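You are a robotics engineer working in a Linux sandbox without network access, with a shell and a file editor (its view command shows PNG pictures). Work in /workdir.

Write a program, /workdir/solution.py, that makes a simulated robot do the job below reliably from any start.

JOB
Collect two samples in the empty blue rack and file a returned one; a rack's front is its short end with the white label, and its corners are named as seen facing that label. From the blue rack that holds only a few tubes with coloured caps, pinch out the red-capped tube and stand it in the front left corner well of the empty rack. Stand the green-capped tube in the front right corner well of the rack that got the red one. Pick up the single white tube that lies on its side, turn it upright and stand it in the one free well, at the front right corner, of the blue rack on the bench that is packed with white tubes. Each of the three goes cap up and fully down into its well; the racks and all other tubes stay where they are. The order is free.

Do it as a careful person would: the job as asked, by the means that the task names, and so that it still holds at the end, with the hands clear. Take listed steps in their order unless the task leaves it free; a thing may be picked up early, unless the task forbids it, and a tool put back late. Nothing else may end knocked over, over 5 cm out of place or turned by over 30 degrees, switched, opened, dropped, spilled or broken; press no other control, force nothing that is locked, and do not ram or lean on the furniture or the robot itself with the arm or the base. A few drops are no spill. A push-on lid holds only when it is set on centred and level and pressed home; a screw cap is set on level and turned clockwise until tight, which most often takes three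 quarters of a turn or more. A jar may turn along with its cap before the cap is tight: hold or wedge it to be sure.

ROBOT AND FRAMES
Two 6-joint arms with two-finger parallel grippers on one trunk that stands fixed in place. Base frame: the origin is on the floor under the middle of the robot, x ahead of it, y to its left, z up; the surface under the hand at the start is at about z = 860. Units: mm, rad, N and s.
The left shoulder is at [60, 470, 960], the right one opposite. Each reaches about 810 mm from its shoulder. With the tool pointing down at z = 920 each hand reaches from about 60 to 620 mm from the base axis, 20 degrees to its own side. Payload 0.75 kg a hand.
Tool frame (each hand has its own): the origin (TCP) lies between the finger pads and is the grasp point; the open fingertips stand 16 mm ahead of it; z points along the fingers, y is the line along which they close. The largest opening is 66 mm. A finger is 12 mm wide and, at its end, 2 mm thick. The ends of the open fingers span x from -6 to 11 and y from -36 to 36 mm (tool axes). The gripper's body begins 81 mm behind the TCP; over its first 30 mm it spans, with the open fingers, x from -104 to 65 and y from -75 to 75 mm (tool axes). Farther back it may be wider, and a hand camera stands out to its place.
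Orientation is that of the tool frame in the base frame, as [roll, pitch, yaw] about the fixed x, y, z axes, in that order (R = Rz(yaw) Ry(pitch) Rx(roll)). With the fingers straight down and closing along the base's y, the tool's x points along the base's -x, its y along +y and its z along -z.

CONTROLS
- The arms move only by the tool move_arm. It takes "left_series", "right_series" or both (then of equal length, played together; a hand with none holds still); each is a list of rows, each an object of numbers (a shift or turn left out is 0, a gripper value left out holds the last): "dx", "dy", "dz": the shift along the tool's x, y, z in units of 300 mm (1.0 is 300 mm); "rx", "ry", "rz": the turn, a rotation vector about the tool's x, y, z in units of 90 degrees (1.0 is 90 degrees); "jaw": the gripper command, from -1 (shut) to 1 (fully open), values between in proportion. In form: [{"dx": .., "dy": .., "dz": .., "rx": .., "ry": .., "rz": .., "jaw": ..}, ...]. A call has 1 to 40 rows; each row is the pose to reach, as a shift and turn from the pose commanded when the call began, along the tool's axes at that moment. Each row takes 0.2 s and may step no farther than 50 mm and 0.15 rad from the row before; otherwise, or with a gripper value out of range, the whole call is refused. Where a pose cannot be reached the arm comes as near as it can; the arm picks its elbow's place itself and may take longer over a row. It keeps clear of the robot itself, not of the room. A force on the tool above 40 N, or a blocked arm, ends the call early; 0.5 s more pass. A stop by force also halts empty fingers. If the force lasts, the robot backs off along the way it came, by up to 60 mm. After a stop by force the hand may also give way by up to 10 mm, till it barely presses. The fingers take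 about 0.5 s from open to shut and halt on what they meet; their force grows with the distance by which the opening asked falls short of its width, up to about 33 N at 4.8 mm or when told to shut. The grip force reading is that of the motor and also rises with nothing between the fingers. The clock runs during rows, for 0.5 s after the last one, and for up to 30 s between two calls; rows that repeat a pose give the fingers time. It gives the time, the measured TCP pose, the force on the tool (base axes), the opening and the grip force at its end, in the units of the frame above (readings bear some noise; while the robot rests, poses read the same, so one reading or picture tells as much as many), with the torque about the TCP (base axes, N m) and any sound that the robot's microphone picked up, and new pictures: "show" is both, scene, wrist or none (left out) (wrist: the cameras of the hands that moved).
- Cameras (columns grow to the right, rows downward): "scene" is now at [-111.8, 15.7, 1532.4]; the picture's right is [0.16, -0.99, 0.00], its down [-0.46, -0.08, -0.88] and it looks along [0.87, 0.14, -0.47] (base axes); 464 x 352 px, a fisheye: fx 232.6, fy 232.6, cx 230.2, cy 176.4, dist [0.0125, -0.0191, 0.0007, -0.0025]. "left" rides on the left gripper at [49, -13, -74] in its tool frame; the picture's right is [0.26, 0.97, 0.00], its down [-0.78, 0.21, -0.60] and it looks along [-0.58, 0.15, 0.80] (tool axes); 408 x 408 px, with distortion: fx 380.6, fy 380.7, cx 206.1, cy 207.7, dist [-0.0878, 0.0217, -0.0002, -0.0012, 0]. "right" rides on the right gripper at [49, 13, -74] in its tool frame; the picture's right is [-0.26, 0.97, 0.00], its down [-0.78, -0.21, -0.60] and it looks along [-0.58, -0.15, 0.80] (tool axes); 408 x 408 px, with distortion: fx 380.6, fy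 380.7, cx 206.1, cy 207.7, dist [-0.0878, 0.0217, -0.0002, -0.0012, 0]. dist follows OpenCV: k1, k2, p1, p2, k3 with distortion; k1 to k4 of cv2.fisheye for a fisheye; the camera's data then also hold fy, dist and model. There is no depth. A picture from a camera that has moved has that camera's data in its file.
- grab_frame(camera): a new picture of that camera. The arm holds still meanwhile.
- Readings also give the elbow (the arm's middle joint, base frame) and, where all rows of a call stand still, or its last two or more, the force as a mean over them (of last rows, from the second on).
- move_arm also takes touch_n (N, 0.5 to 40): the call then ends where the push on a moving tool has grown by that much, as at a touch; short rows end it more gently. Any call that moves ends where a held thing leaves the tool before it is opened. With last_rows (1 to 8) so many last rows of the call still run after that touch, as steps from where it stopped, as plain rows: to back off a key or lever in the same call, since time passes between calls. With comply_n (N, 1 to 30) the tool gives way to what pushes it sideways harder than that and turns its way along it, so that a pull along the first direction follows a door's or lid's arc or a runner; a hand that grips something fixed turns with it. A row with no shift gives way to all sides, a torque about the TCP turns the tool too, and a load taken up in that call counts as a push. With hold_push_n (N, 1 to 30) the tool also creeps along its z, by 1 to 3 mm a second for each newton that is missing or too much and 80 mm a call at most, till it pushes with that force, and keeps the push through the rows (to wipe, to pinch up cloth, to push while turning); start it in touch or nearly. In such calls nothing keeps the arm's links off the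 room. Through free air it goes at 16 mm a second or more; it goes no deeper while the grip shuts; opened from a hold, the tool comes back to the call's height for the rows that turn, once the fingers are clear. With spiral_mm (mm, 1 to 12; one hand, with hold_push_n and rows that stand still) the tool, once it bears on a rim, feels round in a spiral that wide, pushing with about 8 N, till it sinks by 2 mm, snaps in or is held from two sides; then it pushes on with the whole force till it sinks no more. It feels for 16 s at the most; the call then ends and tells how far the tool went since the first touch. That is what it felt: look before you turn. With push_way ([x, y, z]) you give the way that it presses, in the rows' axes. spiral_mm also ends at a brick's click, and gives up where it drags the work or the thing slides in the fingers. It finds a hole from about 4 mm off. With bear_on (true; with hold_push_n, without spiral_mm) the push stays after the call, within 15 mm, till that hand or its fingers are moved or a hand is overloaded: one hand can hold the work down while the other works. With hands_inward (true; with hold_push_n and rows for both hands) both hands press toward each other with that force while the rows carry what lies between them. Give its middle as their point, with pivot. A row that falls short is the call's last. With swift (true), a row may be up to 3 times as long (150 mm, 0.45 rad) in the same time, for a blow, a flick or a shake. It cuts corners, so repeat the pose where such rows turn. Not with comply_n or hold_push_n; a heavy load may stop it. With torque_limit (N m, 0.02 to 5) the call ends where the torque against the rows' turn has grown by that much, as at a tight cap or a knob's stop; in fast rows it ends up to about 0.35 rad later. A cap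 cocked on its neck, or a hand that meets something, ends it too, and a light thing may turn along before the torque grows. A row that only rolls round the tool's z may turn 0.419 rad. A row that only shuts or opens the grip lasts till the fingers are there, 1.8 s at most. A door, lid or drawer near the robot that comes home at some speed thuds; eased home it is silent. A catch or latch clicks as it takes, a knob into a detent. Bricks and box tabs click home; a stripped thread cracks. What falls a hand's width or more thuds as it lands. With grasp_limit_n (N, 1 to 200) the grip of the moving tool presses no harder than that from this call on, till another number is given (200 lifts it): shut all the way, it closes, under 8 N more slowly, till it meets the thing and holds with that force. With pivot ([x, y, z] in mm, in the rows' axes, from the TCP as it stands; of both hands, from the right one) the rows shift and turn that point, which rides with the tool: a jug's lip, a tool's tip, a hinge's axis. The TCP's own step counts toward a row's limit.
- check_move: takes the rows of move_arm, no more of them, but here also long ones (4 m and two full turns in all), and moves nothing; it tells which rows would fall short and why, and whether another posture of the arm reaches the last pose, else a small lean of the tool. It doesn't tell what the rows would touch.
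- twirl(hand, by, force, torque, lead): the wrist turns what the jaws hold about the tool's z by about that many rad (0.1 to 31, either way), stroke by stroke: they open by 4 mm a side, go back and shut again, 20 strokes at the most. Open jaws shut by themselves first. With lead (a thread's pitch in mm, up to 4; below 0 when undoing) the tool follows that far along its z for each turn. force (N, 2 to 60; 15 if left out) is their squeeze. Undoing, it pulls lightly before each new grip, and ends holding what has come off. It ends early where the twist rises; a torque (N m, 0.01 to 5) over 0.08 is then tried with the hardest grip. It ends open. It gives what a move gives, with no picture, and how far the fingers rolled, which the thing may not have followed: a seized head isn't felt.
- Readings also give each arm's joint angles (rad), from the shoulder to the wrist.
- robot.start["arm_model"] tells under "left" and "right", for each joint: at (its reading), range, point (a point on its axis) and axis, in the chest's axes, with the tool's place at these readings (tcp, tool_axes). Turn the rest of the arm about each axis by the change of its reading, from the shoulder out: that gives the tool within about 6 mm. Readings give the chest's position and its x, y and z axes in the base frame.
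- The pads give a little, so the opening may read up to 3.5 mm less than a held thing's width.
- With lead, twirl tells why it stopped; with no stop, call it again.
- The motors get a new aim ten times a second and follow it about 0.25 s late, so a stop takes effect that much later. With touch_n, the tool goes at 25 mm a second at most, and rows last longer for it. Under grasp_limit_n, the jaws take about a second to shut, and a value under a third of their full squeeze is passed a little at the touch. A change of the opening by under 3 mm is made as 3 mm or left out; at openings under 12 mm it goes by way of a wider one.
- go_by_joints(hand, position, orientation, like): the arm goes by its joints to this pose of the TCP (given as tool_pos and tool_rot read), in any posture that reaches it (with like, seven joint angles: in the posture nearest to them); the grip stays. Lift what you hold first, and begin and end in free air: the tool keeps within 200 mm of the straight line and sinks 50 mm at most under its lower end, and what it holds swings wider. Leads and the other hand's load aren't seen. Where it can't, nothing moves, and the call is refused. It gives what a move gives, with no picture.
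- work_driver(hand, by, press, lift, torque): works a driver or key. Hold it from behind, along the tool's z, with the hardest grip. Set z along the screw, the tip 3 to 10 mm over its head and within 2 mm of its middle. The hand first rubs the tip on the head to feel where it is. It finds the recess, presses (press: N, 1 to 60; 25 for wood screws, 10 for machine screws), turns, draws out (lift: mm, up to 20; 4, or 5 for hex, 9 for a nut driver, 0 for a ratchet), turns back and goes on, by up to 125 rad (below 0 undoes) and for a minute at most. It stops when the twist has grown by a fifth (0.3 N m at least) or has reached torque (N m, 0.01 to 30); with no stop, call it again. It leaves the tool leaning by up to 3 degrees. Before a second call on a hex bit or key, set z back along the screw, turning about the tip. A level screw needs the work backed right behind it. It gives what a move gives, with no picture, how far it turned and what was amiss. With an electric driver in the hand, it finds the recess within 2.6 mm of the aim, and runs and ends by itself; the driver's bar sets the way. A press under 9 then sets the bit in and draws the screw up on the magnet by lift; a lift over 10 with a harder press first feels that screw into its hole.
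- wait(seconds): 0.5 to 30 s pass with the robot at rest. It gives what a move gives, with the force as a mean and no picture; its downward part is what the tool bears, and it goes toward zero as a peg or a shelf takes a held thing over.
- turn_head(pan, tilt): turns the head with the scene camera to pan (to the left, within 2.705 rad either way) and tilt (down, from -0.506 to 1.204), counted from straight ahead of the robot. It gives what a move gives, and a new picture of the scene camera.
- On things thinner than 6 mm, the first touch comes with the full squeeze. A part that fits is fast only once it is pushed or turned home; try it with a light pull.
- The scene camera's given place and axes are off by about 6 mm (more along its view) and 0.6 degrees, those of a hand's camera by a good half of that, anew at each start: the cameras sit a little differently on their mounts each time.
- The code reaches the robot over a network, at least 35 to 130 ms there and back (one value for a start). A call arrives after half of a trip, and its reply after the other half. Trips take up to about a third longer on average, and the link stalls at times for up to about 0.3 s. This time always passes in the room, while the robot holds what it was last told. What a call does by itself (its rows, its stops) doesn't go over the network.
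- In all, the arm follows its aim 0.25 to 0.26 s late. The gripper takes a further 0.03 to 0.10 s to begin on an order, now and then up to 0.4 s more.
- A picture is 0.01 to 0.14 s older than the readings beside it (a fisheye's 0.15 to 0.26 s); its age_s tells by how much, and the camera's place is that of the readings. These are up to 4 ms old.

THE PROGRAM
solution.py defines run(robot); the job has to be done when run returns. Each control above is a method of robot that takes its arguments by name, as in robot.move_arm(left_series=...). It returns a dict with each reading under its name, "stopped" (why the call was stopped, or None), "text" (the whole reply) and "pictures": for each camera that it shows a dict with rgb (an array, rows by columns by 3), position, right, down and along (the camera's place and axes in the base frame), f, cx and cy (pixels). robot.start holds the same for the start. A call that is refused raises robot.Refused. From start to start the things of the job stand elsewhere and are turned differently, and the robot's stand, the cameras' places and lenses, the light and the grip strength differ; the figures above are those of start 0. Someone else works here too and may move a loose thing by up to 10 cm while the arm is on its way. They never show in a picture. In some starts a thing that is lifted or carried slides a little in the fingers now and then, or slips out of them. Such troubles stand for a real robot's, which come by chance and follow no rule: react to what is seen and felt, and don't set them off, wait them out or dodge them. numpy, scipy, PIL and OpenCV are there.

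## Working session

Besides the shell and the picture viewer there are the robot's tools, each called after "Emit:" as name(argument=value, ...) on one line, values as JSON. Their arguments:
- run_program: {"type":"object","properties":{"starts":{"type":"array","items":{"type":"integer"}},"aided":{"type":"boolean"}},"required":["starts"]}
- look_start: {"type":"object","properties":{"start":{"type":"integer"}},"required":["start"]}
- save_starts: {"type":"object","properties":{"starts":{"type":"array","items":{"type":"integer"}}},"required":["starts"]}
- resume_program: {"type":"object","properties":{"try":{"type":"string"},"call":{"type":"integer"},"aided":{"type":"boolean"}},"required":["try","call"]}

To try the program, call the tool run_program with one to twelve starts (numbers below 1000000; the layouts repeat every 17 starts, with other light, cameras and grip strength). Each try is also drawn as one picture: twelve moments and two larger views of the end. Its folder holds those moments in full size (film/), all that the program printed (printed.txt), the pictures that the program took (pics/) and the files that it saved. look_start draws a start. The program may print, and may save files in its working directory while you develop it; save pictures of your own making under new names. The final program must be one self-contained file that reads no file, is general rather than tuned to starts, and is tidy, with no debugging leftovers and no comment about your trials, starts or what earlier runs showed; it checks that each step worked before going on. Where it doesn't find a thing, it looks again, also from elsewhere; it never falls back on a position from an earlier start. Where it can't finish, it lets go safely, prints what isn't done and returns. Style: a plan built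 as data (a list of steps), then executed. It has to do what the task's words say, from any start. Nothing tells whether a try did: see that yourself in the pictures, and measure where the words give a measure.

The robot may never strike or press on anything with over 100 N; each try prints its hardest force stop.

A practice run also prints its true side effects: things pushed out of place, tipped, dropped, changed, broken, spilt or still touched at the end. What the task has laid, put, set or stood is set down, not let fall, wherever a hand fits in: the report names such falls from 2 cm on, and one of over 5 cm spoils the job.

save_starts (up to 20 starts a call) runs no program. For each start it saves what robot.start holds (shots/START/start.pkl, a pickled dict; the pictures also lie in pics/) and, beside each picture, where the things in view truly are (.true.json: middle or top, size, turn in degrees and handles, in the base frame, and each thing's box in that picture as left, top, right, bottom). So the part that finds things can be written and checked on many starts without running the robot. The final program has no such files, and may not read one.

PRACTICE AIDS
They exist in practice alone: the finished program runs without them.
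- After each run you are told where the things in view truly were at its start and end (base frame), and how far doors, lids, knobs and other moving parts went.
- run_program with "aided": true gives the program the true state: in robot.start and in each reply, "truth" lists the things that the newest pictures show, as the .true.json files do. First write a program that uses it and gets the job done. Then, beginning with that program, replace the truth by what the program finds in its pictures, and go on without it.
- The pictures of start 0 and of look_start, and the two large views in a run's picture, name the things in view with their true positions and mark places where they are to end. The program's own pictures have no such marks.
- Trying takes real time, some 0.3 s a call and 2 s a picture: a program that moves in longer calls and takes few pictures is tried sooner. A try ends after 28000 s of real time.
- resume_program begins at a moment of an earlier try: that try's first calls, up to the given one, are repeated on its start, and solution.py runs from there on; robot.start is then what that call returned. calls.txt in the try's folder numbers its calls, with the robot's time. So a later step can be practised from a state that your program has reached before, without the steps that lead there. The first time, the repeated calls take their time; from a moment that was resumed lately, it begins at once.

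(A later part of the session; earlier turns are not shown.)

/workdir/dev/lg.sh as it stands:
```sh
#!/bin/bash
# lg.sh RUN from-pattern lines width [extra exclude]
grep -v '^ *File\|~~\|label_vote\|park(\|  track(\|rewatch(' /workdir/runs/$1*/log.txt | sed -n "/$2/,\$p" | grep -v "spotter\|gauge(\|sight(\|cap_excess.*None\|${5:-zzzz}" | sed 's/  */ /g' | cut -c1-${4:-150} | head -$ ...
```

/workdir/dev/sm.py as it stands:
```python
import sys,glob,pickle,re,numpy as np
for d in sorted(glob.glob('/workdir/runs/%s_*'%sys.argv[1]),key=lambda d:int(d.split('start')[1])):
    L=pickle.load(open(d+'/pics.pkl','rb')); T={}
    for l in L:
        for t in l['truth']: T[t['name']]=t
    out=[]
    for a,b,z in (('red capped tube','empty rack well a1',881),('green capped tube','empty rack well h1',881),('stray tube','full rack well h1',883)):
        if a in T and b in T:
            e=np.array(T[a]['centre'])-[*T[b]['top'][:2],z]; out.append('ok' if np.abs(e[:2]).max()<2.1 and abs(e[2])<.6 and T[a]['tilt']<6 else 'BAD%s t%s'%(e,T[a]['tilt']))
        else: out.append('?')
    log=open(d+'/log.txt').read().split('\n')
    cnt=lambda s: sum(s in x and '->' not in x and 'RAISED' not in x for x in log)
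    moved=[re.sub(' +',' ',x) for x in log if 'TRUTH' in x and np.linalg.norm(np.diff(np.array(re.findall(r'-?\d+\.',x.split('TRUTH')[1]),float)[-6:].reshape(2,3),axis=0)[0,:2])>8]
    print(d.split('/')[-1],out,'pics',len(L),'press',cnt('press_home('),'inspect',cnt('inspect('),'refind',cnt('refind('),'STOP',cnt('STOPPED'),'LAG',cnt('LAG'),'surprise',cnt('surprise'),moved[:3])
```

Emit:
run_program(starts=[2,3,4,6,12,13,14,15,16,19,22,25], aided=true)

```text
start 2: the program ran to its end; ended at 375 s after 257 calls; force stops 0; side effects: none; picture: runs/028_start2/film.png
truly, at the start (base frame, mm): empty rack well a1 top [396.0, 6.0, 862.0], turned 113.0 degrees; green capped tube middle [470.0, -31.0, 881.0], turned -90.0 degrees; empty rack well h1 top [371.0, 63.0, 862.0], turned 113.0 degrees; stray tube middle [360.0, 179.0, 864.0], turned -90.0 degrees; full rack well h1 top [320.0, -201.0, 862.0], turned -90.0 degrees; sample tube middle [321.0, -139.0, 883.0], turned 135.0 degrees; sample tube middle [321.0, -148.0, 883.0], turned 90.0 degrees; sample tube middle [330.0, -138.0, 883.0], turned 180.0 degrees; sample tube middle [320.0, -157.0, 883.0], turned 0.0 degrees; sample tube middle [329.0, -148.0, 883.0], turned 45.0 degrees; sample tube middle [338.0, -138.0, 883.0], turned -90.0 degrees; sample tube middle [321.0, -166.0, 883.0], turned 135.0 degrees; sample tube middle [329.0, -157.0, 883.0], turned 45.0 degrees; sample tube middle [338.0, -147.0, 883.0], turned -45.0 degrees; sample tube middle [330.0, -166.0, 883.0], turned 135.0 degrees; sample tube middle [320.0, -175.0, 883.0], turned 0.0 degrees
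truly, at the end (base frame, mm): red capped tube middle [396.0, 4.0, 881.0], turned -138.0 degrees; empty rack well a1 top [396.0, 4.0, 862.0], turned 112.0 degrees; green capped tube middle [372.0, 62.0, 881.0], turned -90.0 degrees; empty rack well h1 top [372.0, 62.0, 862.0], turned 112.0 degrees; full rack well h1 top [321.0, -204.0, 862.0], turned -89.0 degrees; sample tube middle [384.0, -203.0, 883.0], turned 91.0 degrees; sample tube middle [393.0, -202.0, 883.0], turned 1.0 degrees; sample tube middle [383.0, -194.0, 883.0], turned 136.0 degrees; sample tube middle [402.0, -202.0, 883.0], turned 91.0 degrees; sample tube middle [374.0, -185.0, 883.0], turned 1.0 degrees; sample tube middle [392.0, -193.0, 883.0], turned 91.0 degrees; sample tube middle [411.0, -202.0, 883.0], turned -134.0 degrees; sample tube middle [383.0, -185.0, 883.0], turned 46.0 degrees; sample tube middle [365.0, -176.0, 883.0], turned -44.0 degrees; sample tube middle [401.0, -193.0, 883.0], turned 46.0 degrees; sample tube middle [374.0, -176.0, 883.0], turned 91.0 degrees
truly, parts that move: scan key slides from 0 (shut) to 2 (open) mm: -0 at the start, -0 to -0 on the way, -0 at the end; clear key slides from 0 (shut) to 2 (open) mm: -0 at the start, -0 to -0 on the way, -0 at the end; scanner hood turns from 0 (shut) to 100 (open) degrees: -0 at the start, -0 to -0 on the way, -0 at the end; covers drawer slides from 0 (shut) to 380 (open) mm: 0 at the start, 0 to 0 on the way, 0 at the end; picker guard slides from 0 (shut) to 300 (open) mm: 0 at the start, 0 to 0 on the way, 0 at the end
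The red tube: the tube landed on the well's rim.
The white tube: the tube landed on the well's rim.
All three tubes stand in their wells.

start 3: the program ran to its end; ended at 620 s after 419 calls; force stops 0; side effects: none; picture: runs/028_start3/film.png
truly, at the start (base frame, mm): red capped tube middle [520.0, 32.0, 881.0], turned -90.0 degrees; empty rack well a1 top [431.0, -47.0, 862.0], turned 72.0 degrees; green capped tube middle [520.0, -31.0, 881.0], turned -90.0 degrees; empty rack well h1 top [450.0, 13.0, 862.0], turned 72.0 degrees; stray tube middle [410.0, 179.0, 864.0], turned -90.0 degrees; full rack well h1 top [370.0, -201.0, 862.0], turned -90.0 degrees; sample tube middle [371.0, -139.0, 883.0], turned 135.0 degrees; sample tube middle [371.0, -148.0, 883.0], turned 90.0 degrees; sample tube middle [370.0, -157.0, 883.0], turned 0.0 degrees; sample tube middle [371.0, -166.0, 883.0], turned 135.0 degrees; sample tube middle [370.0, -175.0, 883.0], turned 0.0 degrees; sample tube middle [380.0, -138.0, 883.0], turned 180.0 degrees; sample tube middle [379.0, -148.0, 883.0], turned 45.0 degrees; sample tube middle [379.0, -157.0, 883.0], turned 45.0 degrees; sample tube middle [371.0, -183.0, 883.0], turned 180.0 degrees; sample tube middle [380.0, -166.0, 883.0], turned 135.0 degrees
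truly, at the end (base frame, mm): red capped tube middle [430.0, -46.0, 881.0], turned -105.0 degrees; empty rack well a1 top [430.0, -46.0, 862.0], turned 73.0 degrees; green capped tube middle [448.0, 14.0, 881.0], turned -61.0 degrees; empty rack well h1 top [449.0, 14.0, 862.0], turned 73.0 degrees; full rack well h1 top [369.0, -203.0, 862.0], turned -90.0 degrees; sample tube middle [432.0, -202.0, 883.0], turned 90.0 degrees; sample tube middle [441.0, -202.0, 883.0], turned 0.0 degrees; sample tube middle [432.0, -193.0, 883.0], turned 135.0 degrees; sample tube middle [450.0, -202.0, 883.0], turned 90.0 degrees; sample tube middle [441.0, -193.0, 883.0], turned 90.0 degrees; sample tube middle [432.0, -184.0, 883.0], turned 45.0 degrees; sample tube middle [423.0, -175.0, 883.0], turned 90.0 degrees; sample tube middle [459.0, -202.0, 883.0], turned -135.0 degrees; sample tube middle [450.0, -193.0, 883.0], turned 45.0 degrees; sample tube middle [441.0, -184.0, 883.0], turned -135.0 degrees; sample tube middle [432.0, -175.0, 883.0], turned -135.0 degrees
truly, parts that move: clear key slides from 0 (shut) to 2 (open) mm: -0 at the start, -0 to -0 on the way, -0 at the end; covers drawer slides from 0 (shut) to 380 (open) mm: 0 at the start, 0 to 0 on the way, 0 at the end; scanner hood turns from 0 (shut) to 100 (open) degrees: -0 at the start, -0 to -0 on the way, -0 at the end; picker guard slides from 0 (shut) to 300 (open) mm: 0 at the start, 0 to 0 on the way, 0 at the end; scan key slides from 0 (shut) to 2 (open) mm: -0 at the start, -0 to -0 on the way, -0 at the end
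The red tube: it does not stand in its well.
The red tube: the fingers met something on their way down.
All three tubes stand in their wells.

start 4: the program ran to its end; ended at 401 s after 257 calls; force stops 0; side effects: none; picture: runs/028_start4/film.png
truly, at the start (base frame, mm): red capped tube middle [470.0, -19.0, 881.0], turned -90.0 degrees; empty rack well a1 top [396.0, -63.0, 862.0], turned 114.0 degrees; empty rack well h1 top [371.0, -5.0, 862.0], turned 114.0 degrees; stray tube middle [360.0, 129.0, 864.0], turned -90.0 degrees; full rack well h1 top [320.0, -252.0, 862.0], turned -90.0 degrees; sample tube middle [365.0, -207.0, 883.0], turned -135.0 degrees; sample tube middle [374.0, -207.0, 883.0], turned 180.0 degrees; sample tube middle [365.0, -216.0, 883.0], turned 90.0 degrees; sample tube middle [374.0, -216.0, 883.0], turned -135.0 degrees; sample tube middle [365.0, -198.0, 883.0], turned -90.0 degrees; sample tube middle [356.0, -207.0, 883.0], turned -45.0 degrees; sample tube middle [374.0, -198.0, 883.0], turned -45.0 degrees; sample tube middle [356.0, -216.0, 883.0], turned -135.0 degrees; sample tube middle [356.0, -198.0, 883.0], turned -90.0 degrees; sample tube middle [383.0, -207.0, 883.0], turned 180.0 degrees; sample tube middle [365.0, -225.0, 883.0], turned -45.0 degrees
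truly, at the end (base frame, mm): red capped tube middle [395.0, -66.0, 881.0], turned -12.0 degrees; empty rack well a1 top [395.0, -66.0, 862.0], turned 113.0 degrees; empty rack well h1 top [371.0, -8.0, 862.0], turned 113.0 degrees; stray tube middle [319.0, -252.0, 883.0], turned 134.0 degrees; full rack well h1 top [319.0, -251.0, 862.0], turned -90.0 degrees; sample tube middle [328.0, -251.0, 883.0], turned -46.0 degrees; sample tube middle [337.0, -251.0, 883.0], turned -91.0 degrees; sample tube middle [346.0, -252.0, 883.0], turned -1.0 degrees; sample tube middle [319.0, -242.0, 883.0], turned -1.0 degrees; sample tube middle [328.0, -242.0, 883.0], turned 179.0 degrees; sample tube middle [355.0, -252.0, 883.0], turned -46.0 degrees; sample tube middle [337.0, -242.0, 883.0], turned -46.0 degrees; sample tube middle [364.0, -252.0, 883.0], turned 180.0 degrees; sample tube middle [346.0, -243.0, 883.0], turned 0.0 degrees; sample tube middle [319.0, -233.0, 883.0], turned 180.0 degrees; sample tube middle [328.0, -233.0, 883.0], turned 134.0 degrees
truly, parts that move: scan key slides from 0 (shut) to 2 (open) mm: -0 at the start, -0 to -0 on the way, -0 at the end; scanner hood turns from 0 (shut) to 100 (open) degrees: -0 at the start, -0 to -0 on the way, -0 at the end; clear key slides from 0 (shut) to 2 (open) mm: -0 at the start, -0 to -0 on the way, -0 at the end; covers drawer slides from 0 (shut) to 380 (open) mm: 0 at the start, 0 to 0 on the way, 0 at the end
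The red tube: the tube landed on the well's rim.
The red tube: the tube landed on the well's rim.
All three tubes stand in their wells.

start 6: the program ran to its end; ended at 703 s after 369 calls; force stops 0; side effects: stray tube was dragged, not carried; picture: runs/028_start6/film.png
truly, at the start (base frame, mm): red capped tube middle [470.0, 82.0, 881.0], turned -90.0 degrees; empty rack well a1 top [390.0, 15.0, 862.0], turned 108.0 degrees; green capped tube middle [470.0, 19.0, 881.0], turned -90.0 degrees; empty rack well h1 top [371.0, 75.0, 862.0], turned 108.0 degrees; stray tube middle [360.0, 229.0, 864.0], turned -90.0 degrees; full rack well h1 top [320.0, -151.0, 862.0], turned -90.0 degrees; sample tube middle [330.0, -134.0, 883.0], turned 135.0 degrees; sample tube middle [339.0, -133.0, 883.0], turned 180.0 degrees; sample tube middle [330.0, -125.0, 883.0], turned 135.0 degrees; sample tube middle [338.0, -124.0, 883.0], turned -90.0 degrees; sample tube middle [330.0, -142.0, 883.0], turned 180.0 degrees; sample tube middle [321.0, -133.0, 883.0], turned 180.0 degrees; sample tube middle [338.0, -142.0, 883.0], turned -45.0 degrees; sample tube middle [320.0, -125.0, 883.0], turned 0.0 degrees; sample tube middle [348.0, -133.0, 883.0], turned -90.0 degrees; sample tube middle [320.0, -143.0, 883.0], turned 0.0 degrees
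truly, at the end (base frame, mm): empty rack well a1 top [390.0, 16.0, 862.0], turned 108.0 degrees; empty rack well h1 top [371.0, 76.0, 862.0], turned 108.0 degrees; stray tube middle [299.0, 296.0, 864.0], turned -127.0 degrees; full rack well h1 top [320.0, -151.0, 862.0], turned -90.0 degrees; sample tube middle [320.0, -143.0, 883.0], turned 0.0 degrees; sample tube middle [321.0, -133.0, 883.0], turned 180.0 degrees; sample tube middle [320.0, -125.0, 883.0], turned 0.0 degrees; sample tube middle [330.0, -142.0, 883.0], turned 180.0 degrees; sample tube middle [329.0, -151.0, 883.0], turned -45.0 degrees; sample tube middle [330.0, -134.0, 883.0], turned 135.0 degrees; sample tube middle [321.0, -116.0, 883.0], turned 135.0 degrees; sample tube middle [330.0, -125.0, 883.0], turned 135.0 degrees; sample tube middle [338.0, -142.0, 883.0], turned -45.0 degrees; sample tube middle [338.0, -151.0, 883.0], turned -90.0 degrees; sample tube middle [339.0, -133.0, 883.0], turned 180.0 degrees; sample tube middle [330.0, -116.0, 883.0], turned 135.0 degrees
truly, parts that move: clear key slides from 0 (shut) to 2 (open) mm: -0 at the start, -0 to -0 on the way, -0 at the end; scanner hood turns from 0 (shut) to 100 (open) degrees: -0 at the start, -0 to -0 on the way, -0 at the end; covers drawer slides from 0 (shut) to 380 (open) mm: 0 at the start, 0 to 0 on the way, 0 at the end; picker guard slides from 0 (shut) to 300 (open) mm: 0 at the start, 0 to 0 on the way, 0 at the end; scan key slides from 0 (shut) to 2 (open) mm: -0 at the start, -0 to -0 on the way, -0 at the end
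The white tube: the lying tube is not where it was.
The white tube: the lying tube is not where it was.
The white tube: the lying tube is not where it was.
The white tube: the lying tube is not where it was.
The white tube: the lying tube is not where it was.
The white tube: the lying tube is not where it was.
The white tube: the lying tube is not where it was.
The white tube: the lying tube is not where it was.
The white tube: the lying tube is not where it was.
The white tube: the lying tube is not where it was.
The white tube: the lying tube is not where it was.
The white tube: the lying tube is not where it was.
TIME CAP

start 12: the program ran to its end; ended at 331 s after 213 calls; force stops 0; side effects: none; picture: runs/028_start12/film.png
truly, at the start (base frame, mm): empty rack well a1 top [313.0, -92.0, 862.0], turned 34.0 degrees; empty rack well h1 top [365.0, -56.0, 862.0], turned 34.0 degrees; full rack well h1 top [320.0, -252.0, 862.0], turned -90.0 degrees; sample tube middle [356.0, -234.0, 883.0], turned -90.0 degrees; sample tube middle [347.0, -234.0, 883.0], turned -90.0 degrees; sample tube middle [356.0, -243.0, 883.0], turned -90.0 degrees; sample tube middle [356.0, -225.0, 883.0], turned 0.0 degrees; sample tube middle [365.0, -234.0, 883.0], turned 90.0 degrees; sample tube middle [347.0, -243.0, 883.0], turned 0.0 degrees; sample tube middle [347.0, -225.0, 883.0], turned 180.0 degrees; sample tube middle [365.0, -243.0, 883.0], turned -45.0 degrees; sample tube middle [365.0, -225.0, 883.0], turned -45.0 degrees; sample tube middle [338.0, -234.0, 883.0], turned 180.0 degrees; sample tube middle [356.0, -252.0, 883.0], turned -45.0 degrees; sample tube middle [338.0, -243.0, 883.0], turned -45.0 degrees; sample tube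 middle [356.0, -216.0, 883.0], turned -135.0 degrees
truly, at the end (base frame, mm): red capped tube middle [311.0, -90.0, 881.0], turned -42.0 degrees; empty rack well a1 top [311.0, -90.0, 862.0], turned 34.0 degrees; empty rack well h1 top [363.0, -55.0, 862.0], turned 34.0 degrees; stray tube middle [320.0, -251.0, 883.0], turned 133.0 degrees; full rack well h1 top [320.0, -251.0, 862.0], turned -90.0 degrees; sample tube middle [329.0, -251.0, 883.0], turned -45.0 degrees; sample tube middle [338.0, -251.0, 883.0], turned -90.0 degrees; sample tube middle [347.0, -251.0, 883.0], turned 0.0 degrees; sample tube middle [320.0, -242.0, 883.0], turned 0.0 degrees; sample tube middle [329.0, -242.0, 883.0], turned 180.0 degrees; sample tube middle [356.0, -251.0, 883.0], turned -45.0 degrees; sample tube middle [338.0, -242.0, 883.0], turned -45.0 degrees; sample tube middle [365.0, -251.0, 883.0], turned 180.0 degrees; sample tube middle [347.0, -242.0, 883.0], turned 0.0 degrees; sample tube middle [320.0, -233.0, 883.0], turned 180.0 degrees; sample tube middle [329.0, -233.0, 883.0], turned 135.0 degrees
truly, parts that move: scan key slides from 0 (shut) to 2 (open) mm: -0 at the start, -0 to -0 on the way, -0 at the end; scanner hood turns from 0 (shut) to 100 (open) degrees: -0 at the start, -0 to -0 on the way, -0 at the end; covers drawer slides from 0 (shut) to 380 (open) mm: 0 at the start, 0 to 0 on the way, 0 at the end; clear key slides from 0 (shut) to 2 (open) mm: -0 at the start, -0 to -0 on the way, -0 at the end
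All three tubes stand in their wells.

start 13: the program ran to its end; ended at 384 s after 233 calls; force stops 0; side effects: none; picture: runs/028_start13/film.png
truly, at the start (base frame, mm): red capped tube middle [470.0, -18.0, 881.0], turned -90.0 degrees; empty rack well a1 top [265.0, -17.0, 862.0], turned -73.0 degrees; green capped tube middle [470.0, -81.0, 881.0], turned -90.0 degrees; empty rack well h1 top [284.0, -78.0, 862.0], turned -73.0 degrees; stray tube middle [360.0, 129.0, 864.0], turned -90.0 degrees; full rack well h1 top [320.0, -251.0, 862.0], turned -90.0 degrees; sample tube middle [321.0, -189.0, 883.0], turned 135.0 degrees; empty tube rack middle [322.0, -33.0, 872.0], turned -73.0 degrees; sample tube middle [321.0, -198.0, 883.0], turned 90.0 degrees; sample tube middle [330.0, -188.0, 883.0], turned 180.0 degrees; sample tube middle [320.0, -207.0, 883.0], turned 0.0 degrees; sample tube middle [329.0, -198.0, 883.0], turned 45.0 degrees; sample tube middle [329.0, -207.0, 883.0], turned 45.0 degrees; sample tube middle [338.0, -188.0, 883.0], turned -90.0 degrees; sample tube middle [321.0, -216.0, 883.0], turned 135.0 degrees; sample tube middle [338.0, -197.0, 883.0], turned -45.0 degrees
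truly, at the end (base frame, mm): empty rack well a1 top [266.0, -16.0, 862.0], turned -74.0 degrees; green capped tube middle [284.0, -76.0, 881.0], turned -94.0 degrees; empty rack well h1 top [284.0, -76.0, 862.0], turned -74.0 degrees; stray tube middle [321.0, -251.0, 883.0], turned 141.0 degrees; full rack well h1 top [321.0, -252.0, 862.0], turned -90.0 degrees; sample tube middle [330.0, -252.0, 883.0], turned -45.0 degrees; sample tube middle [339.0, -252.0, 883.0], turned -90.0 degrees; sample tube middle [321.0, -243.0, 883.0], turned 0.0 degrees; sample tube middle [348.0, -252.0, 883.0], turned 0.0 degrees; sample tube middle [330.0, -243.0, 883.0], turned -180.0 degrees; sample tube middle [339.0, -243.0, 883.0], turned -45.0 degrees; sample tube middle [357.0, -252.0, 883.0], turned -45.0 degrees; sample tube middle [321.0, -234.0, 883.0], turned -180.0 degrees; sample tube middle [348.0, -243.0, 883.0], turned 0.0 degrees; sample tube middle [366.0, -252.0, 883.0], turned -180.0 degrees; sample tube middle [330.0, -234.0, 883.0], turned 135.0 degrees
truly, parts that move: scan key slides from 0 (shut) to 2 (open) mm: -0 at the start, -0 to -0 on the way, -0 at the end; covers drawer slides from 0 (shut) to 380 (open) mm: 0 at the start, 0 to 0 on the way, 0 at the end; clear key slides from 0 (shut) to 2 (open) mm: -0 at the start, -0 to -0 on the way, -0 at the end; scanner hood turns from 0 (shut) to 100 (open) degrees: -0 at the start, -0 to -0 on the way, -0 at the end; picker guard slides from 0 (shut) to 300 (open) mm: 0 at the start, 0 to 0 on the way, 0 at the end
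The white tube: the tube was not seen clearly in the other hand.
All three tubes stand in their wells.

start 14: the program ran to its end; ended at 349 s after 237 calls; force stops 0; side effects: none; picture: runs/028_start14/film.png
truly, at the start (base frame, mm): empty rack well a1 top [415.0, 66.0, 862.0], turned -165.0 degrees; green capped tube middle [520.0, -31.0, 881.0], turned -90.0 degrees; empty rack well h1 top [355.0, 49.0, 862.0], turned -165.0 degrees; stray tube middle [410.0, 179.0, 864.0], turned -90.0 degrees; full rack well h1 top [370.0, -201.0, 862.0], turned -90.0 degrees; sample tube middle [371.0, -139.0, 883.0], turned 135.0 degrees; sample tube middle [371.0, -148.0, 883.0], turned 90.0 degrees; sample tube middle [380.0, -138.0, 883.0], turned 180.0 degrees; sample tube middle [370.0, -157.0, 883.0], turned 0.0 degrees; sample tube middle [379.0, -148.0, 883.0], turned 45.0 degrees; sample tube middle [371.0, -166.0, 883.0], turned 135.0 degrees; sample tube middle [379.0, -157.0, 883.0], turned 45.0 degrees; sample tube middle [388.0, -138.0, 883.0], turned -90.0 degrees; sample tube middle [370.0, -175.0, 883.0], turned 0.0 degrees; sample tube middle [388.0, -147.0, 883.0], turned -45.0 degrees; sample tube middle [380.0, -166.0, 883.0], turned 135.0 degrees
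truly, at the end (base frame, mm): red capped tube middle [417.0, 66.0, 881.0], turned -139.0 degrees; empty rack well a1 top [417.0, 66.0, 862.0], turned -165.0 degrees; green capped tube middle [356.0, 50.0, 881.0], turned -107.0 degrees; empty rack well h1 top [356.0, 50.0, 862.0], turned -165.0 degrees; full rack well h1 top [371.0, -202.0, 862.0], turned -90.0 degrees; sample tube middle [407.0, -202.0, 883.0], turned -45.0 degrees; sample tube middle [416.0, -202.0, 883.0], turned -180.0 degrees; sample tube middle [407.0, -193.0, 883.0], turned -90.0 degrees; sample tube middle [425.0, -202.0, 883.0], turned 90.0 degrees; sample tube middle [398.0, -184.0, 883.0], turned -90.0 degrees; sample tube middle [416.0, -193.0, 883.0], turned -45.0 degrees; sample tube middle [389.0, -175.0, 883.0], turned -90.0 degrees; sample tube middle [407.0, -184.0, 883.0], turned -90.0 degrees; sample tube middle [434.0, -202.0, 883.0], turned 90.0 degrees; sample tube middle [425.0, -193.0, 883.0], turned 0.0 degrees; sample tube middle [398.0, -175.0, 883.0], turned -180.0 degrees
truly, parts that move: clear key slides from 0 (shut) to 2 (open) mm: -0 at the start, -0 to -0 on the way, -0 at the end; scan key slides from 0 (shut) to 2 (open) mm: -0 at the start, -0 to -0 on the way, -0 at the end; covers drawer slides from 0 (shut) to 380 (open) mm: 0 at the start, 0 to 0 on the way, 0 at the end; scanner hood turns from 0 (shut) to 100 (open) degrees: -0 at the start, -0 to -0 on the way, -0 at the end; picker guard slides from 0 (shut) to 300 (open) mm: 0 at the start, 0 to 0 on the way, 0 at the end
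The white tube: the tube landed on the well's rim.
All three tubes stand in their wells.

start 15: the program ran to its end; ended at 335 s after 216 calls; force stops 0; side effects: none; picture: runs/028_start15/film.png
truly, at the start (base frame, mm): empty rack well a1 top [444.0, -27.0, 862.0], turned 97.0 degrees; green capped tube middle [520.0, -31.0, 881.0], turned -90.0 degrees; empty rack well h1 top [436.0, 35.0, 862.0], turned 97.0 degrees; stray tube middle [410.0, 179.0, 864.0], turned -90.0 degrees; full rack well h1 top [370.0, -201.0, 862.0], turned -90.0 degrees; sample tube middle [371.0, -139.0, 883.0], turned 135.0 degrees; sample tube middle [371.0, -148.0, 883.0], turned 90.0 degrees; sample tube middle [370.0, -157.0, 883.0], turned 0.0 degrees; sample tube middle [380.0, -138.0, 883.0], turned 180.0 degrees; sample tube middle [379.0, -148.0, 883.0], turned 45.0 degrees; sample tube middle [371.0, -166.0, 883.0], turned 135.0 degrees; sample tube middle [379.0, -157.0, 883.0], turned 45.0 degrees; sample tube middle [370.0, -175.0, 883.0], turned 0.0 degrees; sample tube middle [388.0, -138.0, 883.0], turned -90.0 degrees; sample tube middle [380.0, -166.0, 883.0], turned 135.0 degrees; sample tube middle [388.0, -147.0, 883.0], turned -45.0 degrees
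truly, at the end (base frame, mm): red capped tube middle [444.0, -27.0, 881.0], turned -119.0 degrees; empty rack well a1 top [444.0, -27.0, 862.0], turned 97.0 degrees; green capped tube middle [436.0, 35.0, 881.0], turned -71.0 degrees; empty rack well h1 top [436.0, 35.0, 862.0], turned 97.0 degrees; full rack well h1 top [370.0, -202.0, 862.0], turned -90.0 degrees; sample tube middle [424.0, -202.0, 883.0], turned 90.0 degrees; sample tube middle [433.0, -202.0, 883.0], turned 90.0 degrees; sample tube middle [442.0, -202.0, 883.0], turned 0.0 degrees; sample tube middle [433.0, -193.0, 883.0], turned 135.0 degrees; sample tube middle [424.0, -184.0, 883.0], turned 0.0 degrees; sample tube middle [451.0, -202.0, 883.0], turned 90.0 degrees; sample tube middle [442.0, -193.0, 883.0], turned 90.0 degrees; sample tube middle [433.0, -184.0, 883.0], turned 45.0 degrees; sample tube middle [424.0, -175.0, 883.0], turned 90.0 degrees; sample tube middle [460.0, -202.0, 883.0], turned -135.0 degrees; sample tube middle [451.0, -193.0, 883.0], turned 45.0 degrees
truly, parts that move: scan key slides from 0 (shut) to 2 (open) mm: -0 at the start, -0 to -0 on the way, -0 at the end; clear key slides from 0 (shut) to 2 (open) mm: -0 at the start, -0 to -0 on the way, -0 at the end; covers drawer slides from 0 (shut) to 380 (open) mm: 0 at the start, 0 to 0 on the way, 0 at the end; scanner hood turns from 0 (shut) to 100 (open) degrees: -0 at the start, -0 to -0 on the way, -0 at the end; picker guard slides from 0 (shut) to 300 (open) mm: 0 at the start, 0 to 0 on the way, 0 at the end
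All three tubes stand in their wells.

start 16: the program ran to its end; ended at 417 s after 286 calls; force stops 0; side effects: none; picture: runs/028_start16/film.png
truly, at the start (base frame, mm): red capped tube middle [471.0, 31.0, 881.0], turned -90.0 degrees; empty rack well a1 top [386.0, -30.0, 862.0], turned 78.0 degrees; green capped tube middle [470.0, -32.0, 881.0], turned -90.0 degrees; empty rack well h1 top [399.0, 31.0, 862.0], turned 78.0 degrees; stray tube middle [360.0, 179.0, 864.0], turned -90.0 degrees; full rack well h1 top [320.0, -202.0, 862.0], turned -90.0 degrees; sample tube middle [338.0, -139.0, 883.0], turned -90.0 degrees; sample tube middle [329.0, -139.0, 883.0], turned 180.0 degrees; sample tube middle [347.0, -139.0, 883.0], turned 180.0 degrees; sample tube middle [320.0, -139.0, 883.0], turned 135.0 degrees; sample tube middle [356.0, -139.0, 883.0], turned 45.0 degrees; sample tube middle [338.0, -148.0, 883.0], turned -45.0 degrees; sample tube middle [329.0, -148.0, 883.0], turned 45.0 degrees; sample tube middle [347.0, -148.0, 883.0], turned -90.0 degrees; sample tube middle [320.0, -148.0, 883.0], turned 90.0 degrees; sample tube middle [365.0, -139.0, 883.0], turned 90.0 degrees
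truly, at the end (base frame, mm): red capped tube middle [385.0, -30.0, 881.0], turned -120.0 degrees; empty rack well a1 top [385.0, -30.0, 862.0], turned 78.0 degrees; green capped tube middle [397.0, 32.0, 881.0], turned -57.0 degrees; empty rack well h1 top [398.0, 32.0, 862.0], turned 78.0 degrees; full rack well h1 top [320.0, -201.0, 862.0], turned -90.0 degrees; sample tube middle [383.0, -202.0, 883.0], turned 90.0 degrees; sample tube middle [374.0, -192.0, 883.0], turned 0.0 degrees; sample tube middle [392.0, -202.0, 883.0], turned 0.0 degrees; sample tube middle [383.0, -193.0, 883.0], turned 135.0 degrees; sample tube middle [401.0, -202.0, 883.0], turned 90.0 degrees; sample tube middle [392.0, -193.0, 883.0], turned 90.0 degrees; sample tube middle [374.0, -183.0, 883.0], turned 0.0 degrees; sample tube middle [410.0, -202.0, 883.0], turned -135.0 degrees; sample tube middle [383.0, -184.0, 883.0], turned 45.0 degrees; sample tube middle [401.0, -193.0, 883.0], turned 45.0 degrees; sample tube middle [419.0, -202.0, 883.0], turned -45.0 degrees
truly, parts that move: scan key slides from 0 (shut) to 2 (open) mm: -0 at the start, -0 to -0 on the way, -0 at the end; scanner hood turns from 0 (shut) to 100 (open) degrees: -0 at the start, -0 to -0 on the way, -0 at the end; covers drawer slides from 0 (shut) to 380 (open) mm: 0 at the start, 0 to 0 on the way, 0 at the end; picker guard slides from 0 (shut) to 300 (open) mm: 0 at the start, 0 to 0 on the way, 0 at the end; clear key slides from 0 (shut) to 2 (open) mm: -0 at the start, -0 to -0 on the way, -0 at the end
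The red tube: the tube landed on the well's rim.
All three tubes stand in their wells.

start 19: the program ran to its end; ended at 365 s after 236 calls; force stops 0; side effects: none; picture: runs/028_start19/film.png
truly, at the start (base frame, mm): red capped tube middle [471.0, 31.0, 881.0], turned -90.0 degrees; empty rack well a1 top [396.0, 5.0, 862.0], turned 113.0 degrees; green capped tube middle [470.0, -32.0, 881.0], turned -90.0 degrees; empty rack well h1 top [371.0, 63.0, 862.0], turned 113.0 degrees; stray tube middle [360.0, 179.0, 864.0], turned -90.0 degrees; full rack well h1 top [320.0, -202.0, 862.0], turned -90.0 degrees; sample tube middle [338.0, -139.0, 883.0], turned -90.0 degrees; sample tube middle [329.0, -139.0, 883.0], turned 180.0 degrees; sample tube middle [347.0, -139.0, 883.0], turned 180.0 degrees; sample tube middle [320.0, -139.0, 883.0], turned 135.0 degrees; sample tube middle [356.0, -139.0, 883.0], turned 45.0 degrees; sample tube middle [338.0, -148.0, 883.0], turned -45.0 degrees; sample tube middle [329.0, -148.0, 883.0], turned 45.0 degrees; sample tube middle [347.0, -148.0, 883.0], turned -90.0 degrees; sample tube middle [320.0, -148.0, 883.0], turned 90.0 degrees; sample tube middle [365.0, -139.0, 883.0], turned 90.0 degrees
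truly, at the end (base frame, mm): red capped tube middle [396.0, 5.0, 881.0], turned -140.0 degrees; empty rack well a1 top [396.0, 5.0, 862.0], turned 113.0 degrees; green capped tube middle [371.0, 63.0, 881.0], turned -73.0 degrees; empty rack well h1 top [371.0, 63.0, 862.0], turned 113.0 degrees; full rack well h1 top [320.0, -204.0, 862.0], turned -89.0 degrees; sample tube middle [383.0, -203.0, 883.0], turned 91.0 degrees; sample tube middle [392.0, -203.0, 883.0], turned 1.0 degrees; sample tube middle [383.0, -194.0, 883.0], turned 136.0 degrees; sample tube middle [401.0, -203.0, 883.0], turned 91.0 degrees; sample tube middle [374.0, -185.0, 883.0], turned 1.0 degrees; sample tube middle [392.0, -194.0, 883.0], turned 91.0 degrees; sample tube middle [410.0, -202.0, 883.0], turned -134.0 degrees; sample tube middle [383.0, -185.0, 883.0], turned 46.0 degrees; sample tube middle [401.0, -194.0, 883.0], turned 46.0 degrees; sample tube middle [374.0, -176.0, 883.0], turned 91.0 degrees; sample tube middle [392.0, -185.0, 883.0], turned -134.0 degrees
truly, parts that move: scan key slides from 0 (shut) to 2 (open) mm: -0 at the start, -0 to -0 on the way, -0 at the end; scanner hood turns from 0 (shut) to 100 (open) degrees: -0 at the start, -0 to -0 on the way, -0 at the end; covers drawer slides from 0 (shut) to 380 (open) mm: 0 at the start, 0 to 0 on the way, 0 at the end; picker guard slides from 0 (shut) to 300 (open) mm: 0 at the start, 0 to 0 on the way, 0 at the end; clear key slides from 0 (shut) to 2 (open) mm: -0 at the start, -0 to -0 on the way, -0 at the end
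The white tube: the tube landed on the well's rim.
All three tubes stand in their wells.

start 22: the program ran to its end; ended at 322 s after 215 calls; force stops 0; side effects: none; picture: runs/028_start22/film.png
truly, at the start (base frame, mm): empty rack well a1 top [386.0, -2.0, 862.0], turned 100.0 degrees; green capped tube middle [470.0, -31.0, 881.0], turned -90.0 degrees; empty rack well h1 top [375.0, 60.0, 862.0], turned 100.0 degrees; stray tube middle [360.0, 179.0, 864.0], turned -90.0 degrees; full rack well h1 top [320.0, -201.0, 862.0], turned -90.0 degrees; sample tube middle [321.0, -139.0, 883.0], turned 135.0 degrees; sample tube middle [321.0, -148.0, 883.0], turned 90.0 degrees; sample tube middle [330.0, -138.0, 883.0], turned 180.0 degrees; sample tube middle [320.0, -157.0, 883.0], turned 0.0 degrees; sample tube middle [329.0, -148.0, 883.0], turned 45.0 degrees; sample tube middle [321.0, -166.0, 883.0], turned 135.0 degrees; sample tube middle [338.0, -138.0, 883.0], turned -90.0 degrees; sample tube middle [329.0, -157.0, 883.0], turned 45.0 degrees; sample tube middle [338.0, -147.0, 883.0], turned -45.0 degrees; sample tube middle [320.0, -175.0, 883.0], turned 0.0 degrees; sample tube middle [330.0, -166.0, 883.0], turned 135.0 degrees
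truly, at the end (base frame, mm): red capped tube middle [386.0, -3.0, 881.0], turned -140.0 degrees; empty rack well a1 top [386.0, -3.0, 862.0], turned 100.0 degrees; green capped tube middle [375.0, 59.0, 881.0], turned -40.0 degrees; empty rack well h1 top [375.0, 59.0, 862.0], turned 100.0 degrees; full rack well h1 top [321.0, -202.0, 862.0], turned -90.0 degrees; sample tube middle [393.0, -202.0, 883.0], turned 0.0 degrees; sample tube middle [384.0, -193.0, 883.0], turned 135.0 degrees; sample tube middle [402.0, -202.0, 883.0], turned 90.0 degrees; sample tube middle [393.0, -193.0, 883.0], turned 90.0 degrees; sample tube middle [411.0, -202.0, 883.0], turned -135.0 degrees; sample tube middle [384.0, -184.0, 883.0], turned 45.0 degrees; sample tube middle [402.0, -193.0, 883.0], turned 45.0 degrees; sample tube middle [374.0, -175.0, 883.0], turned 90.0 degrees; sample tube middle [393.0, -184.0, 883.0], turned -135.0 degrees; sample tube middle [420.0, -202.0, 883.0], turned -45.0 degrees; sample tube middle [411.0, -193.0, 883.0], turned -45.0 degrees
truly, parts that move: clear key slides from 0 (shut) to 2 (open) mm: -0 at the start, -0 to -0 on the way, -0 at the end; scan key slides from 0 (shut) to 2 (open) mm: -0 at the start, -0 to -0 on the way, -0 at the end; scanner hood turns from 0 (shut) to 100 (open) degrees: -0 at the start, -0 to -0 on the way, -0 at the end; covers drawer slides from 0 (shut) to 380 (open) mm: 0 at the start, 0 to 0 on the way, 0 at the end; picker guard slides from 0 (shut) to 300 (open) mm: 0 at the start, 0 to 0 on the way, 0 at the end
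All three tubes stand in their wells.

start 25: the program ran to its end; ended at 354 s after 228 calls; force stops 0; side effects: none; picture: runs/028_start25/film.png
truly, at the start (base frame, mm): red capped tube middle [521.0, 31.0, 881.0], turned -90.0 degrees; empty rack well a1 top [386.0, 50.0, 862.0], turned -151.0 degrees; green capped tube middle [520.0, -32.0, 881.0], turned -90.0 degrees; empty rack well h1 top [331.0, 20.0, 862.0], turned -151.0 degrees; stray tube middle [410.0, 179.0, 864.0], turned -90.0 degrees; full rack well h1 top [370.0, -202.0, 862.0], turned -90.0 degrees; sample tube middle [370.0, -139.0, 883.0], turned 135.0 degrees; sample tube middle [370.0, -148.0, 883.0], turned 90.0 degrees; sample tube middle [370.0, -157.0, 883.0], turned 0.0 degrees; sample tube middle [379.0, -139.0, 883.0], turned 180.0 degrees; sample tube middle [379.0, -148.0, 883.0], turned 45.0 degrees; sample tube middle [370.0, -166.0, 883.0], turned 135.0 degrees; sample tube middle [379.0, -157.0, 883.0], turned 45.0 degrees; sample tube middle [388.0, -139.0, 883.0], turned -90.0 degrees; sample tube middle [370.0, -175.0, 883.0], turned 0.0 degrees; sample tube middle [388.0, -148.0, 883.0], turned -45.0 degrees
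truly, at the end (base frame, mm): red capped tube middle [385.0, 51.0, 881.0], turned -126.0 degrees; empty rack well a1 top [385.0, 51.0, 862.0], turned -151.0 degrees; green capped tube middle [330.0, 20.0, 881.0], turned -112.0 degrees; empty rack well h1 top [330.0, 20.0, 862.0], turned -151.0 degrees; stray tube middle [371.0, -203.0, 883.0], turned 178.0 degrees; full rack well h1 top [371.0, -203.0, 862.0], turned -89.0 degrees; sample tube middle [380.0, -203.0, 883.0], turned -44.0 degrees; sample tube middle [371.0, -194.0, 883.0], turned 1.0 degrees; sample tube middle [389.0, -203.0, 883.0], turned -89.0 degrees; sample tube middle [380.0, -194.0, 883.0], turned -179.0 degrees; sample tube middle [398.0, -203.0, 883.0], turned 1.0 degrees; sample tube middle [371.0, -185.0, 883.0], turned -179.0 degrees; sample tube middle [389.0, -194.0, 883.0], turned -44.0 degrees; sample tube middle [407.0, -202.0, 883.0], turned -44.0 degrees; sample tube middle [380.0, -185.0, 883.0], turned 136.0 degrees; sample tube middle [398.0, -194.0, 883.0], turned 1.0 degrees
truly, parts that move: scan key slides from 0 (shut) to 2 (open) mm: -0 at the start, -0 to -0 on the way, -0 at the end; clear key slides from 0 (shut) to 2 (open) mm: -0 at the start, -0 to -0 on the way, -0 at the end; scanner hood turns from 0 (shut) to 100 (open) degrees: -0 at the start, -0 to -0 on the way, -0 at the end; covers drawer slides from 0 (shut) to 380 (open) mm: 0 at the start, 0 to 0 on the way, 0 at the end; picker guard slides from 0 (shut) to 300 (open) mm: 0 at the start, 0 to 0 on the way, 0 at the end
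All three tubes stand in their wells.
```

```bash
cd /workdir; python3 dev/sm.py 028; dev/lg.sh 028_start6 'file_tube(,white' 90 170
```

```text
028_start2 ['ok', 'ok', 'ok'] pics 68 press 0 inspect 1 refind 0 STOP 0 LAG 0 surprise 0 []
028_start3 ['ok', 'ok', 'ok'] pics 109 press 2 inspect 1 refind 2 STOP 0 LAG 0 surprise 0 []
028_start4 ['ok', 'ok', 'ok'] pics 67 press 0 inspect 1 refind 0 STOP 0 LAG 0 surprise 0 []
028_start6 ['ok', 'ok', 'BAD[-21. 447. -19.] t89'] pics 142 press 0 inspect 17 refind 0 STOP 0 LAG 0 surprise 0 [' 236.6 #147 TRUTH stray tube [360. 229. 864.] -> [299. 296. 864.]']
028_start12 ['ok', 'ok', 'ok'] pics 55 press 0 inspect 1 refind 0 STOP 0 LAG 1 surprise 0 []
028_start13 ['ok', 'ok', 'ok'] pics 64 press 0 inspect 1 refind 0 STOP 0 LAG 0 surprise 0 []
028_start14 ['ok', 'ok', 'ok'] pics 63 press 0 inspect 1 refind 0 STOP 0 LAG 0 surprise 0 []
028_start15 ['ok', 'ok', 'ok'] pics 58 press 0 inspect 1 refind 0 STOP 0 LAG 0 surprise 0 []
028_start16 ['ok', 'ok', 'ok'] pics 74 press 0 inspect 1 refind 0 STOP 0 LAG 0 surprise 0 []
028_start19 ['ok', 'ok', 'ok'] pics 63 press 0 inspect 1 refind 0 STOP 0 LAG 0 surprise 0 []
028_start22 ['ok', 'ok', 'ok'] pics 58 press 0 inspect 1 refind 0 STOP 0 LAG 0 surprise 0 []
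028_start25 ['ok', 'ok', 'ok'] pics 62 press 0 inspect 2 refind 0 STOP 0 LAG 0 surprise 0 []
```

```bash
cd /workdir; dev/lg.sh 028_start6 'file_tube.*white' 75 170
```

```text
(no output)
```

```bash
cd /workdir; sed -n '/white/,$p' runs/028_start6/log.txt | sed 's/  */ /g' | cut -c1-170 | head -60
```

```text
 212.5 #134 fetch(,white,(rack1P,(7,0)))
 212.5 #134 find_lying(,white,[400. 0. 860.],0)
 212.5 #134 find_lying(,white,[400. 0. 860.],6)
 232.5 #144 inspect(,left,P([615.6 282.4 863.8] z[0.98 0.17 0. ]))
 232.5 #144 inspect(,left,P([362.1 206.2 863.8] z[0. 1. 0.]))
 236.6 #147 TRUTH stray tube [360. 229. 864.] -> [299. 296. 864.]
 255.6 #154 inspect(,left,P([494.7 17.6 888.8] z[-0.77 0.64 0. ]))
 264.8 #158 find_lying(,white,[400. 0. 860.],45)
 285.6 #168 inspect(,left,P([617.1 285.6 863.8] z[0.98 0.17 0. ]))
 293.6 #172 inspect(,left,P([289.3 278.5 863.8] z[0.64 0.77 0. ]))
 302.4 #176 inspect -> (P([314.2 308.8 863.8] z[-0.6 -0.8 0. ]),white)
 302.4 #176 find_lying -> P([314.2 308.8 863.8] z[-0.6 -0.8 0. ])
 302.4 #176 pick_lying(,left,P([314.2 308.8 863.8] z[-0.6 -0.8 0. ]))
 308.3 #179 measure (pic58) q [0.36] foot [0. 0. 0.] cap [-0. 0. -0.]
 308.3 #179 pick_lying RAISED Trouble('the lying tube is not where it was')
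 308.3 #179 fetch RAISED Trouble('the lying tube is not where it was')
 309.6 #180 seating(,white,rack1P,(7,0))
 312.7 #182 sight(,right,rack1P,pic59) -> S(pic59 n95 m14.0)
 312.7 #182 cap_excess(S(pic59 n95 m14.0),(7,0)) -> None
 316.6 #184 sight(,right,rack1P,pic60) -> S(pic60 n92 m8.5)
 316.6 #184 cap_excess(S(pic60 n92 m8.5),(7,0)) -> None
 321.3 #186 sight(,right,rack1P,pic61) -> S(pic61 n95 m14.0)
 321.3 #186 cap_excess(S(pic61 n95 m14.0),(7,0)) -> None
 321.3 #186 fetch(,white,(rack1P,(7,0)))
 321.3 #186 find_lying(,white,[301.6 292. 863.8],0)
 321.3 #186 find_lying(,white,[301.6 292. 863.8],6)
 327.4 #188 inspect(,left,P([286.8 273. 863.8] z[0.64 0.77 0. ]))
 335.8 #192 inspect -> (P([314. 308.4 863.8] z[-0.6 -0.8 0. ]),white)
 335.8 #192 find_lying -> P([314. 308.4 863.8] z[-0.6 -0.8 0. ])
 335.8 #192 pick_lying(,left,P([314. 308.4 863.8] z[-0.6 -0.8 0. ]))
 341.7 #195 measure (pic65) q [0.26] foot [0. 0. 0.] cap [0. 0. 0.]
 341.7 #195 pick_lying RAISED Trouble('the lying tube is not where it was')
 341.7 #195 fetch RAISED Trouble('the lying tube is not where it was')
 343.0 #196 seating(,white,rack1P,(7,0))
 345.7 #198 sight(,right,rack1P,pic66) -> S(pic66 n95 m14.0)
 345.7 #198 cap_excess(S(pic66 n95 m14.0),(7,0)) -> None
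 349.6 #200 sight(,right,rack1P,pic67) -> S(pic67 n92 m8.5)
 349.6 #200 cap_excess(S(pic67 n92 m8.5),(7,0)) -> None
 354.4 #202 sight(,right,rack1P,pic68) -> S(pic68 n95 m13.6)
 354.4 #202 cap_excess(S(pic68 n95 m13.6),(7,0)) -> None
 354.4 #202 fetch(,white,(rack1P,(7,0)))
 354.4 #202 find_lying(,white,[301.4 291.6 863.8],0)
 354.4 #202 find_lying(,white,[301.4 291.6 863.8],6)
 360.6 #204 inspect(,left,P([288.7 276.8 863.8] z[0.64 0.77 0. ]))
 369.3 #208 inspect -> (P([314.2 308.4 863.8] z[-0.6 -0.8 0. ]),white)
 369.3 #208 find_lying -> P([314.2 308.4 863.8] z[-0.6 -0.8 0. ])
 369.3 #208 pick_lying(,left,P([314.2 308.4 863.8] z[-0.6 -0.8 0. ]))
 375.5 #211 measure (pic72) q [0.26] foot [0. 0. 0.] cap [-0. 0. -0.]
 375.5 #211 pick_lying RAISED Trouble('the lying tube is not where it was')
 375.5 #211 fetch RAISED Trouble('the lying tube is not where it was')
 376.8 #212 seating(,white,rack1P,(7,0))
 379.5 #214 sight(,right,rack1P,pic73) -> S(pic73 n95 m14.0)
 379.5 #214 cap_excess(S(pic73 n95 m14.0),(7,0)) -> None
 383.3 #216 sight(,right,rack1P,pic74) -> S(pic74 n92 m8.5)
 383.3 #216 cap_excess(S(pic74 n92 m8.5),(7,0)) -> None
 388.2 #218 sight(,right,rack1P,pic75) -> S(pic75 n95 m13.9)
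 388.2 #218 cap_excess(S(pic75 n95 m13.9),(7,0)) -> None
 388.2 #218 fetch(,white,(rack1P,(7,0)))
 388.2 #218 find_lying(,white,[301.6 291.6 863.8],0)
 388.2 #218 find_lying(,white,[301.6 291.6 863.8],6)
```

```bash
cd /workdir; python3 dev/v.py 028_start6 2 1.2 56,57,58,65; cp dev/m.png dev/m1.png; python3 dev/v.py 028_start6 6 1 56,57,58,65,72 1; cp dev/m.png dev/m2.png
```

```text
(no output)
```

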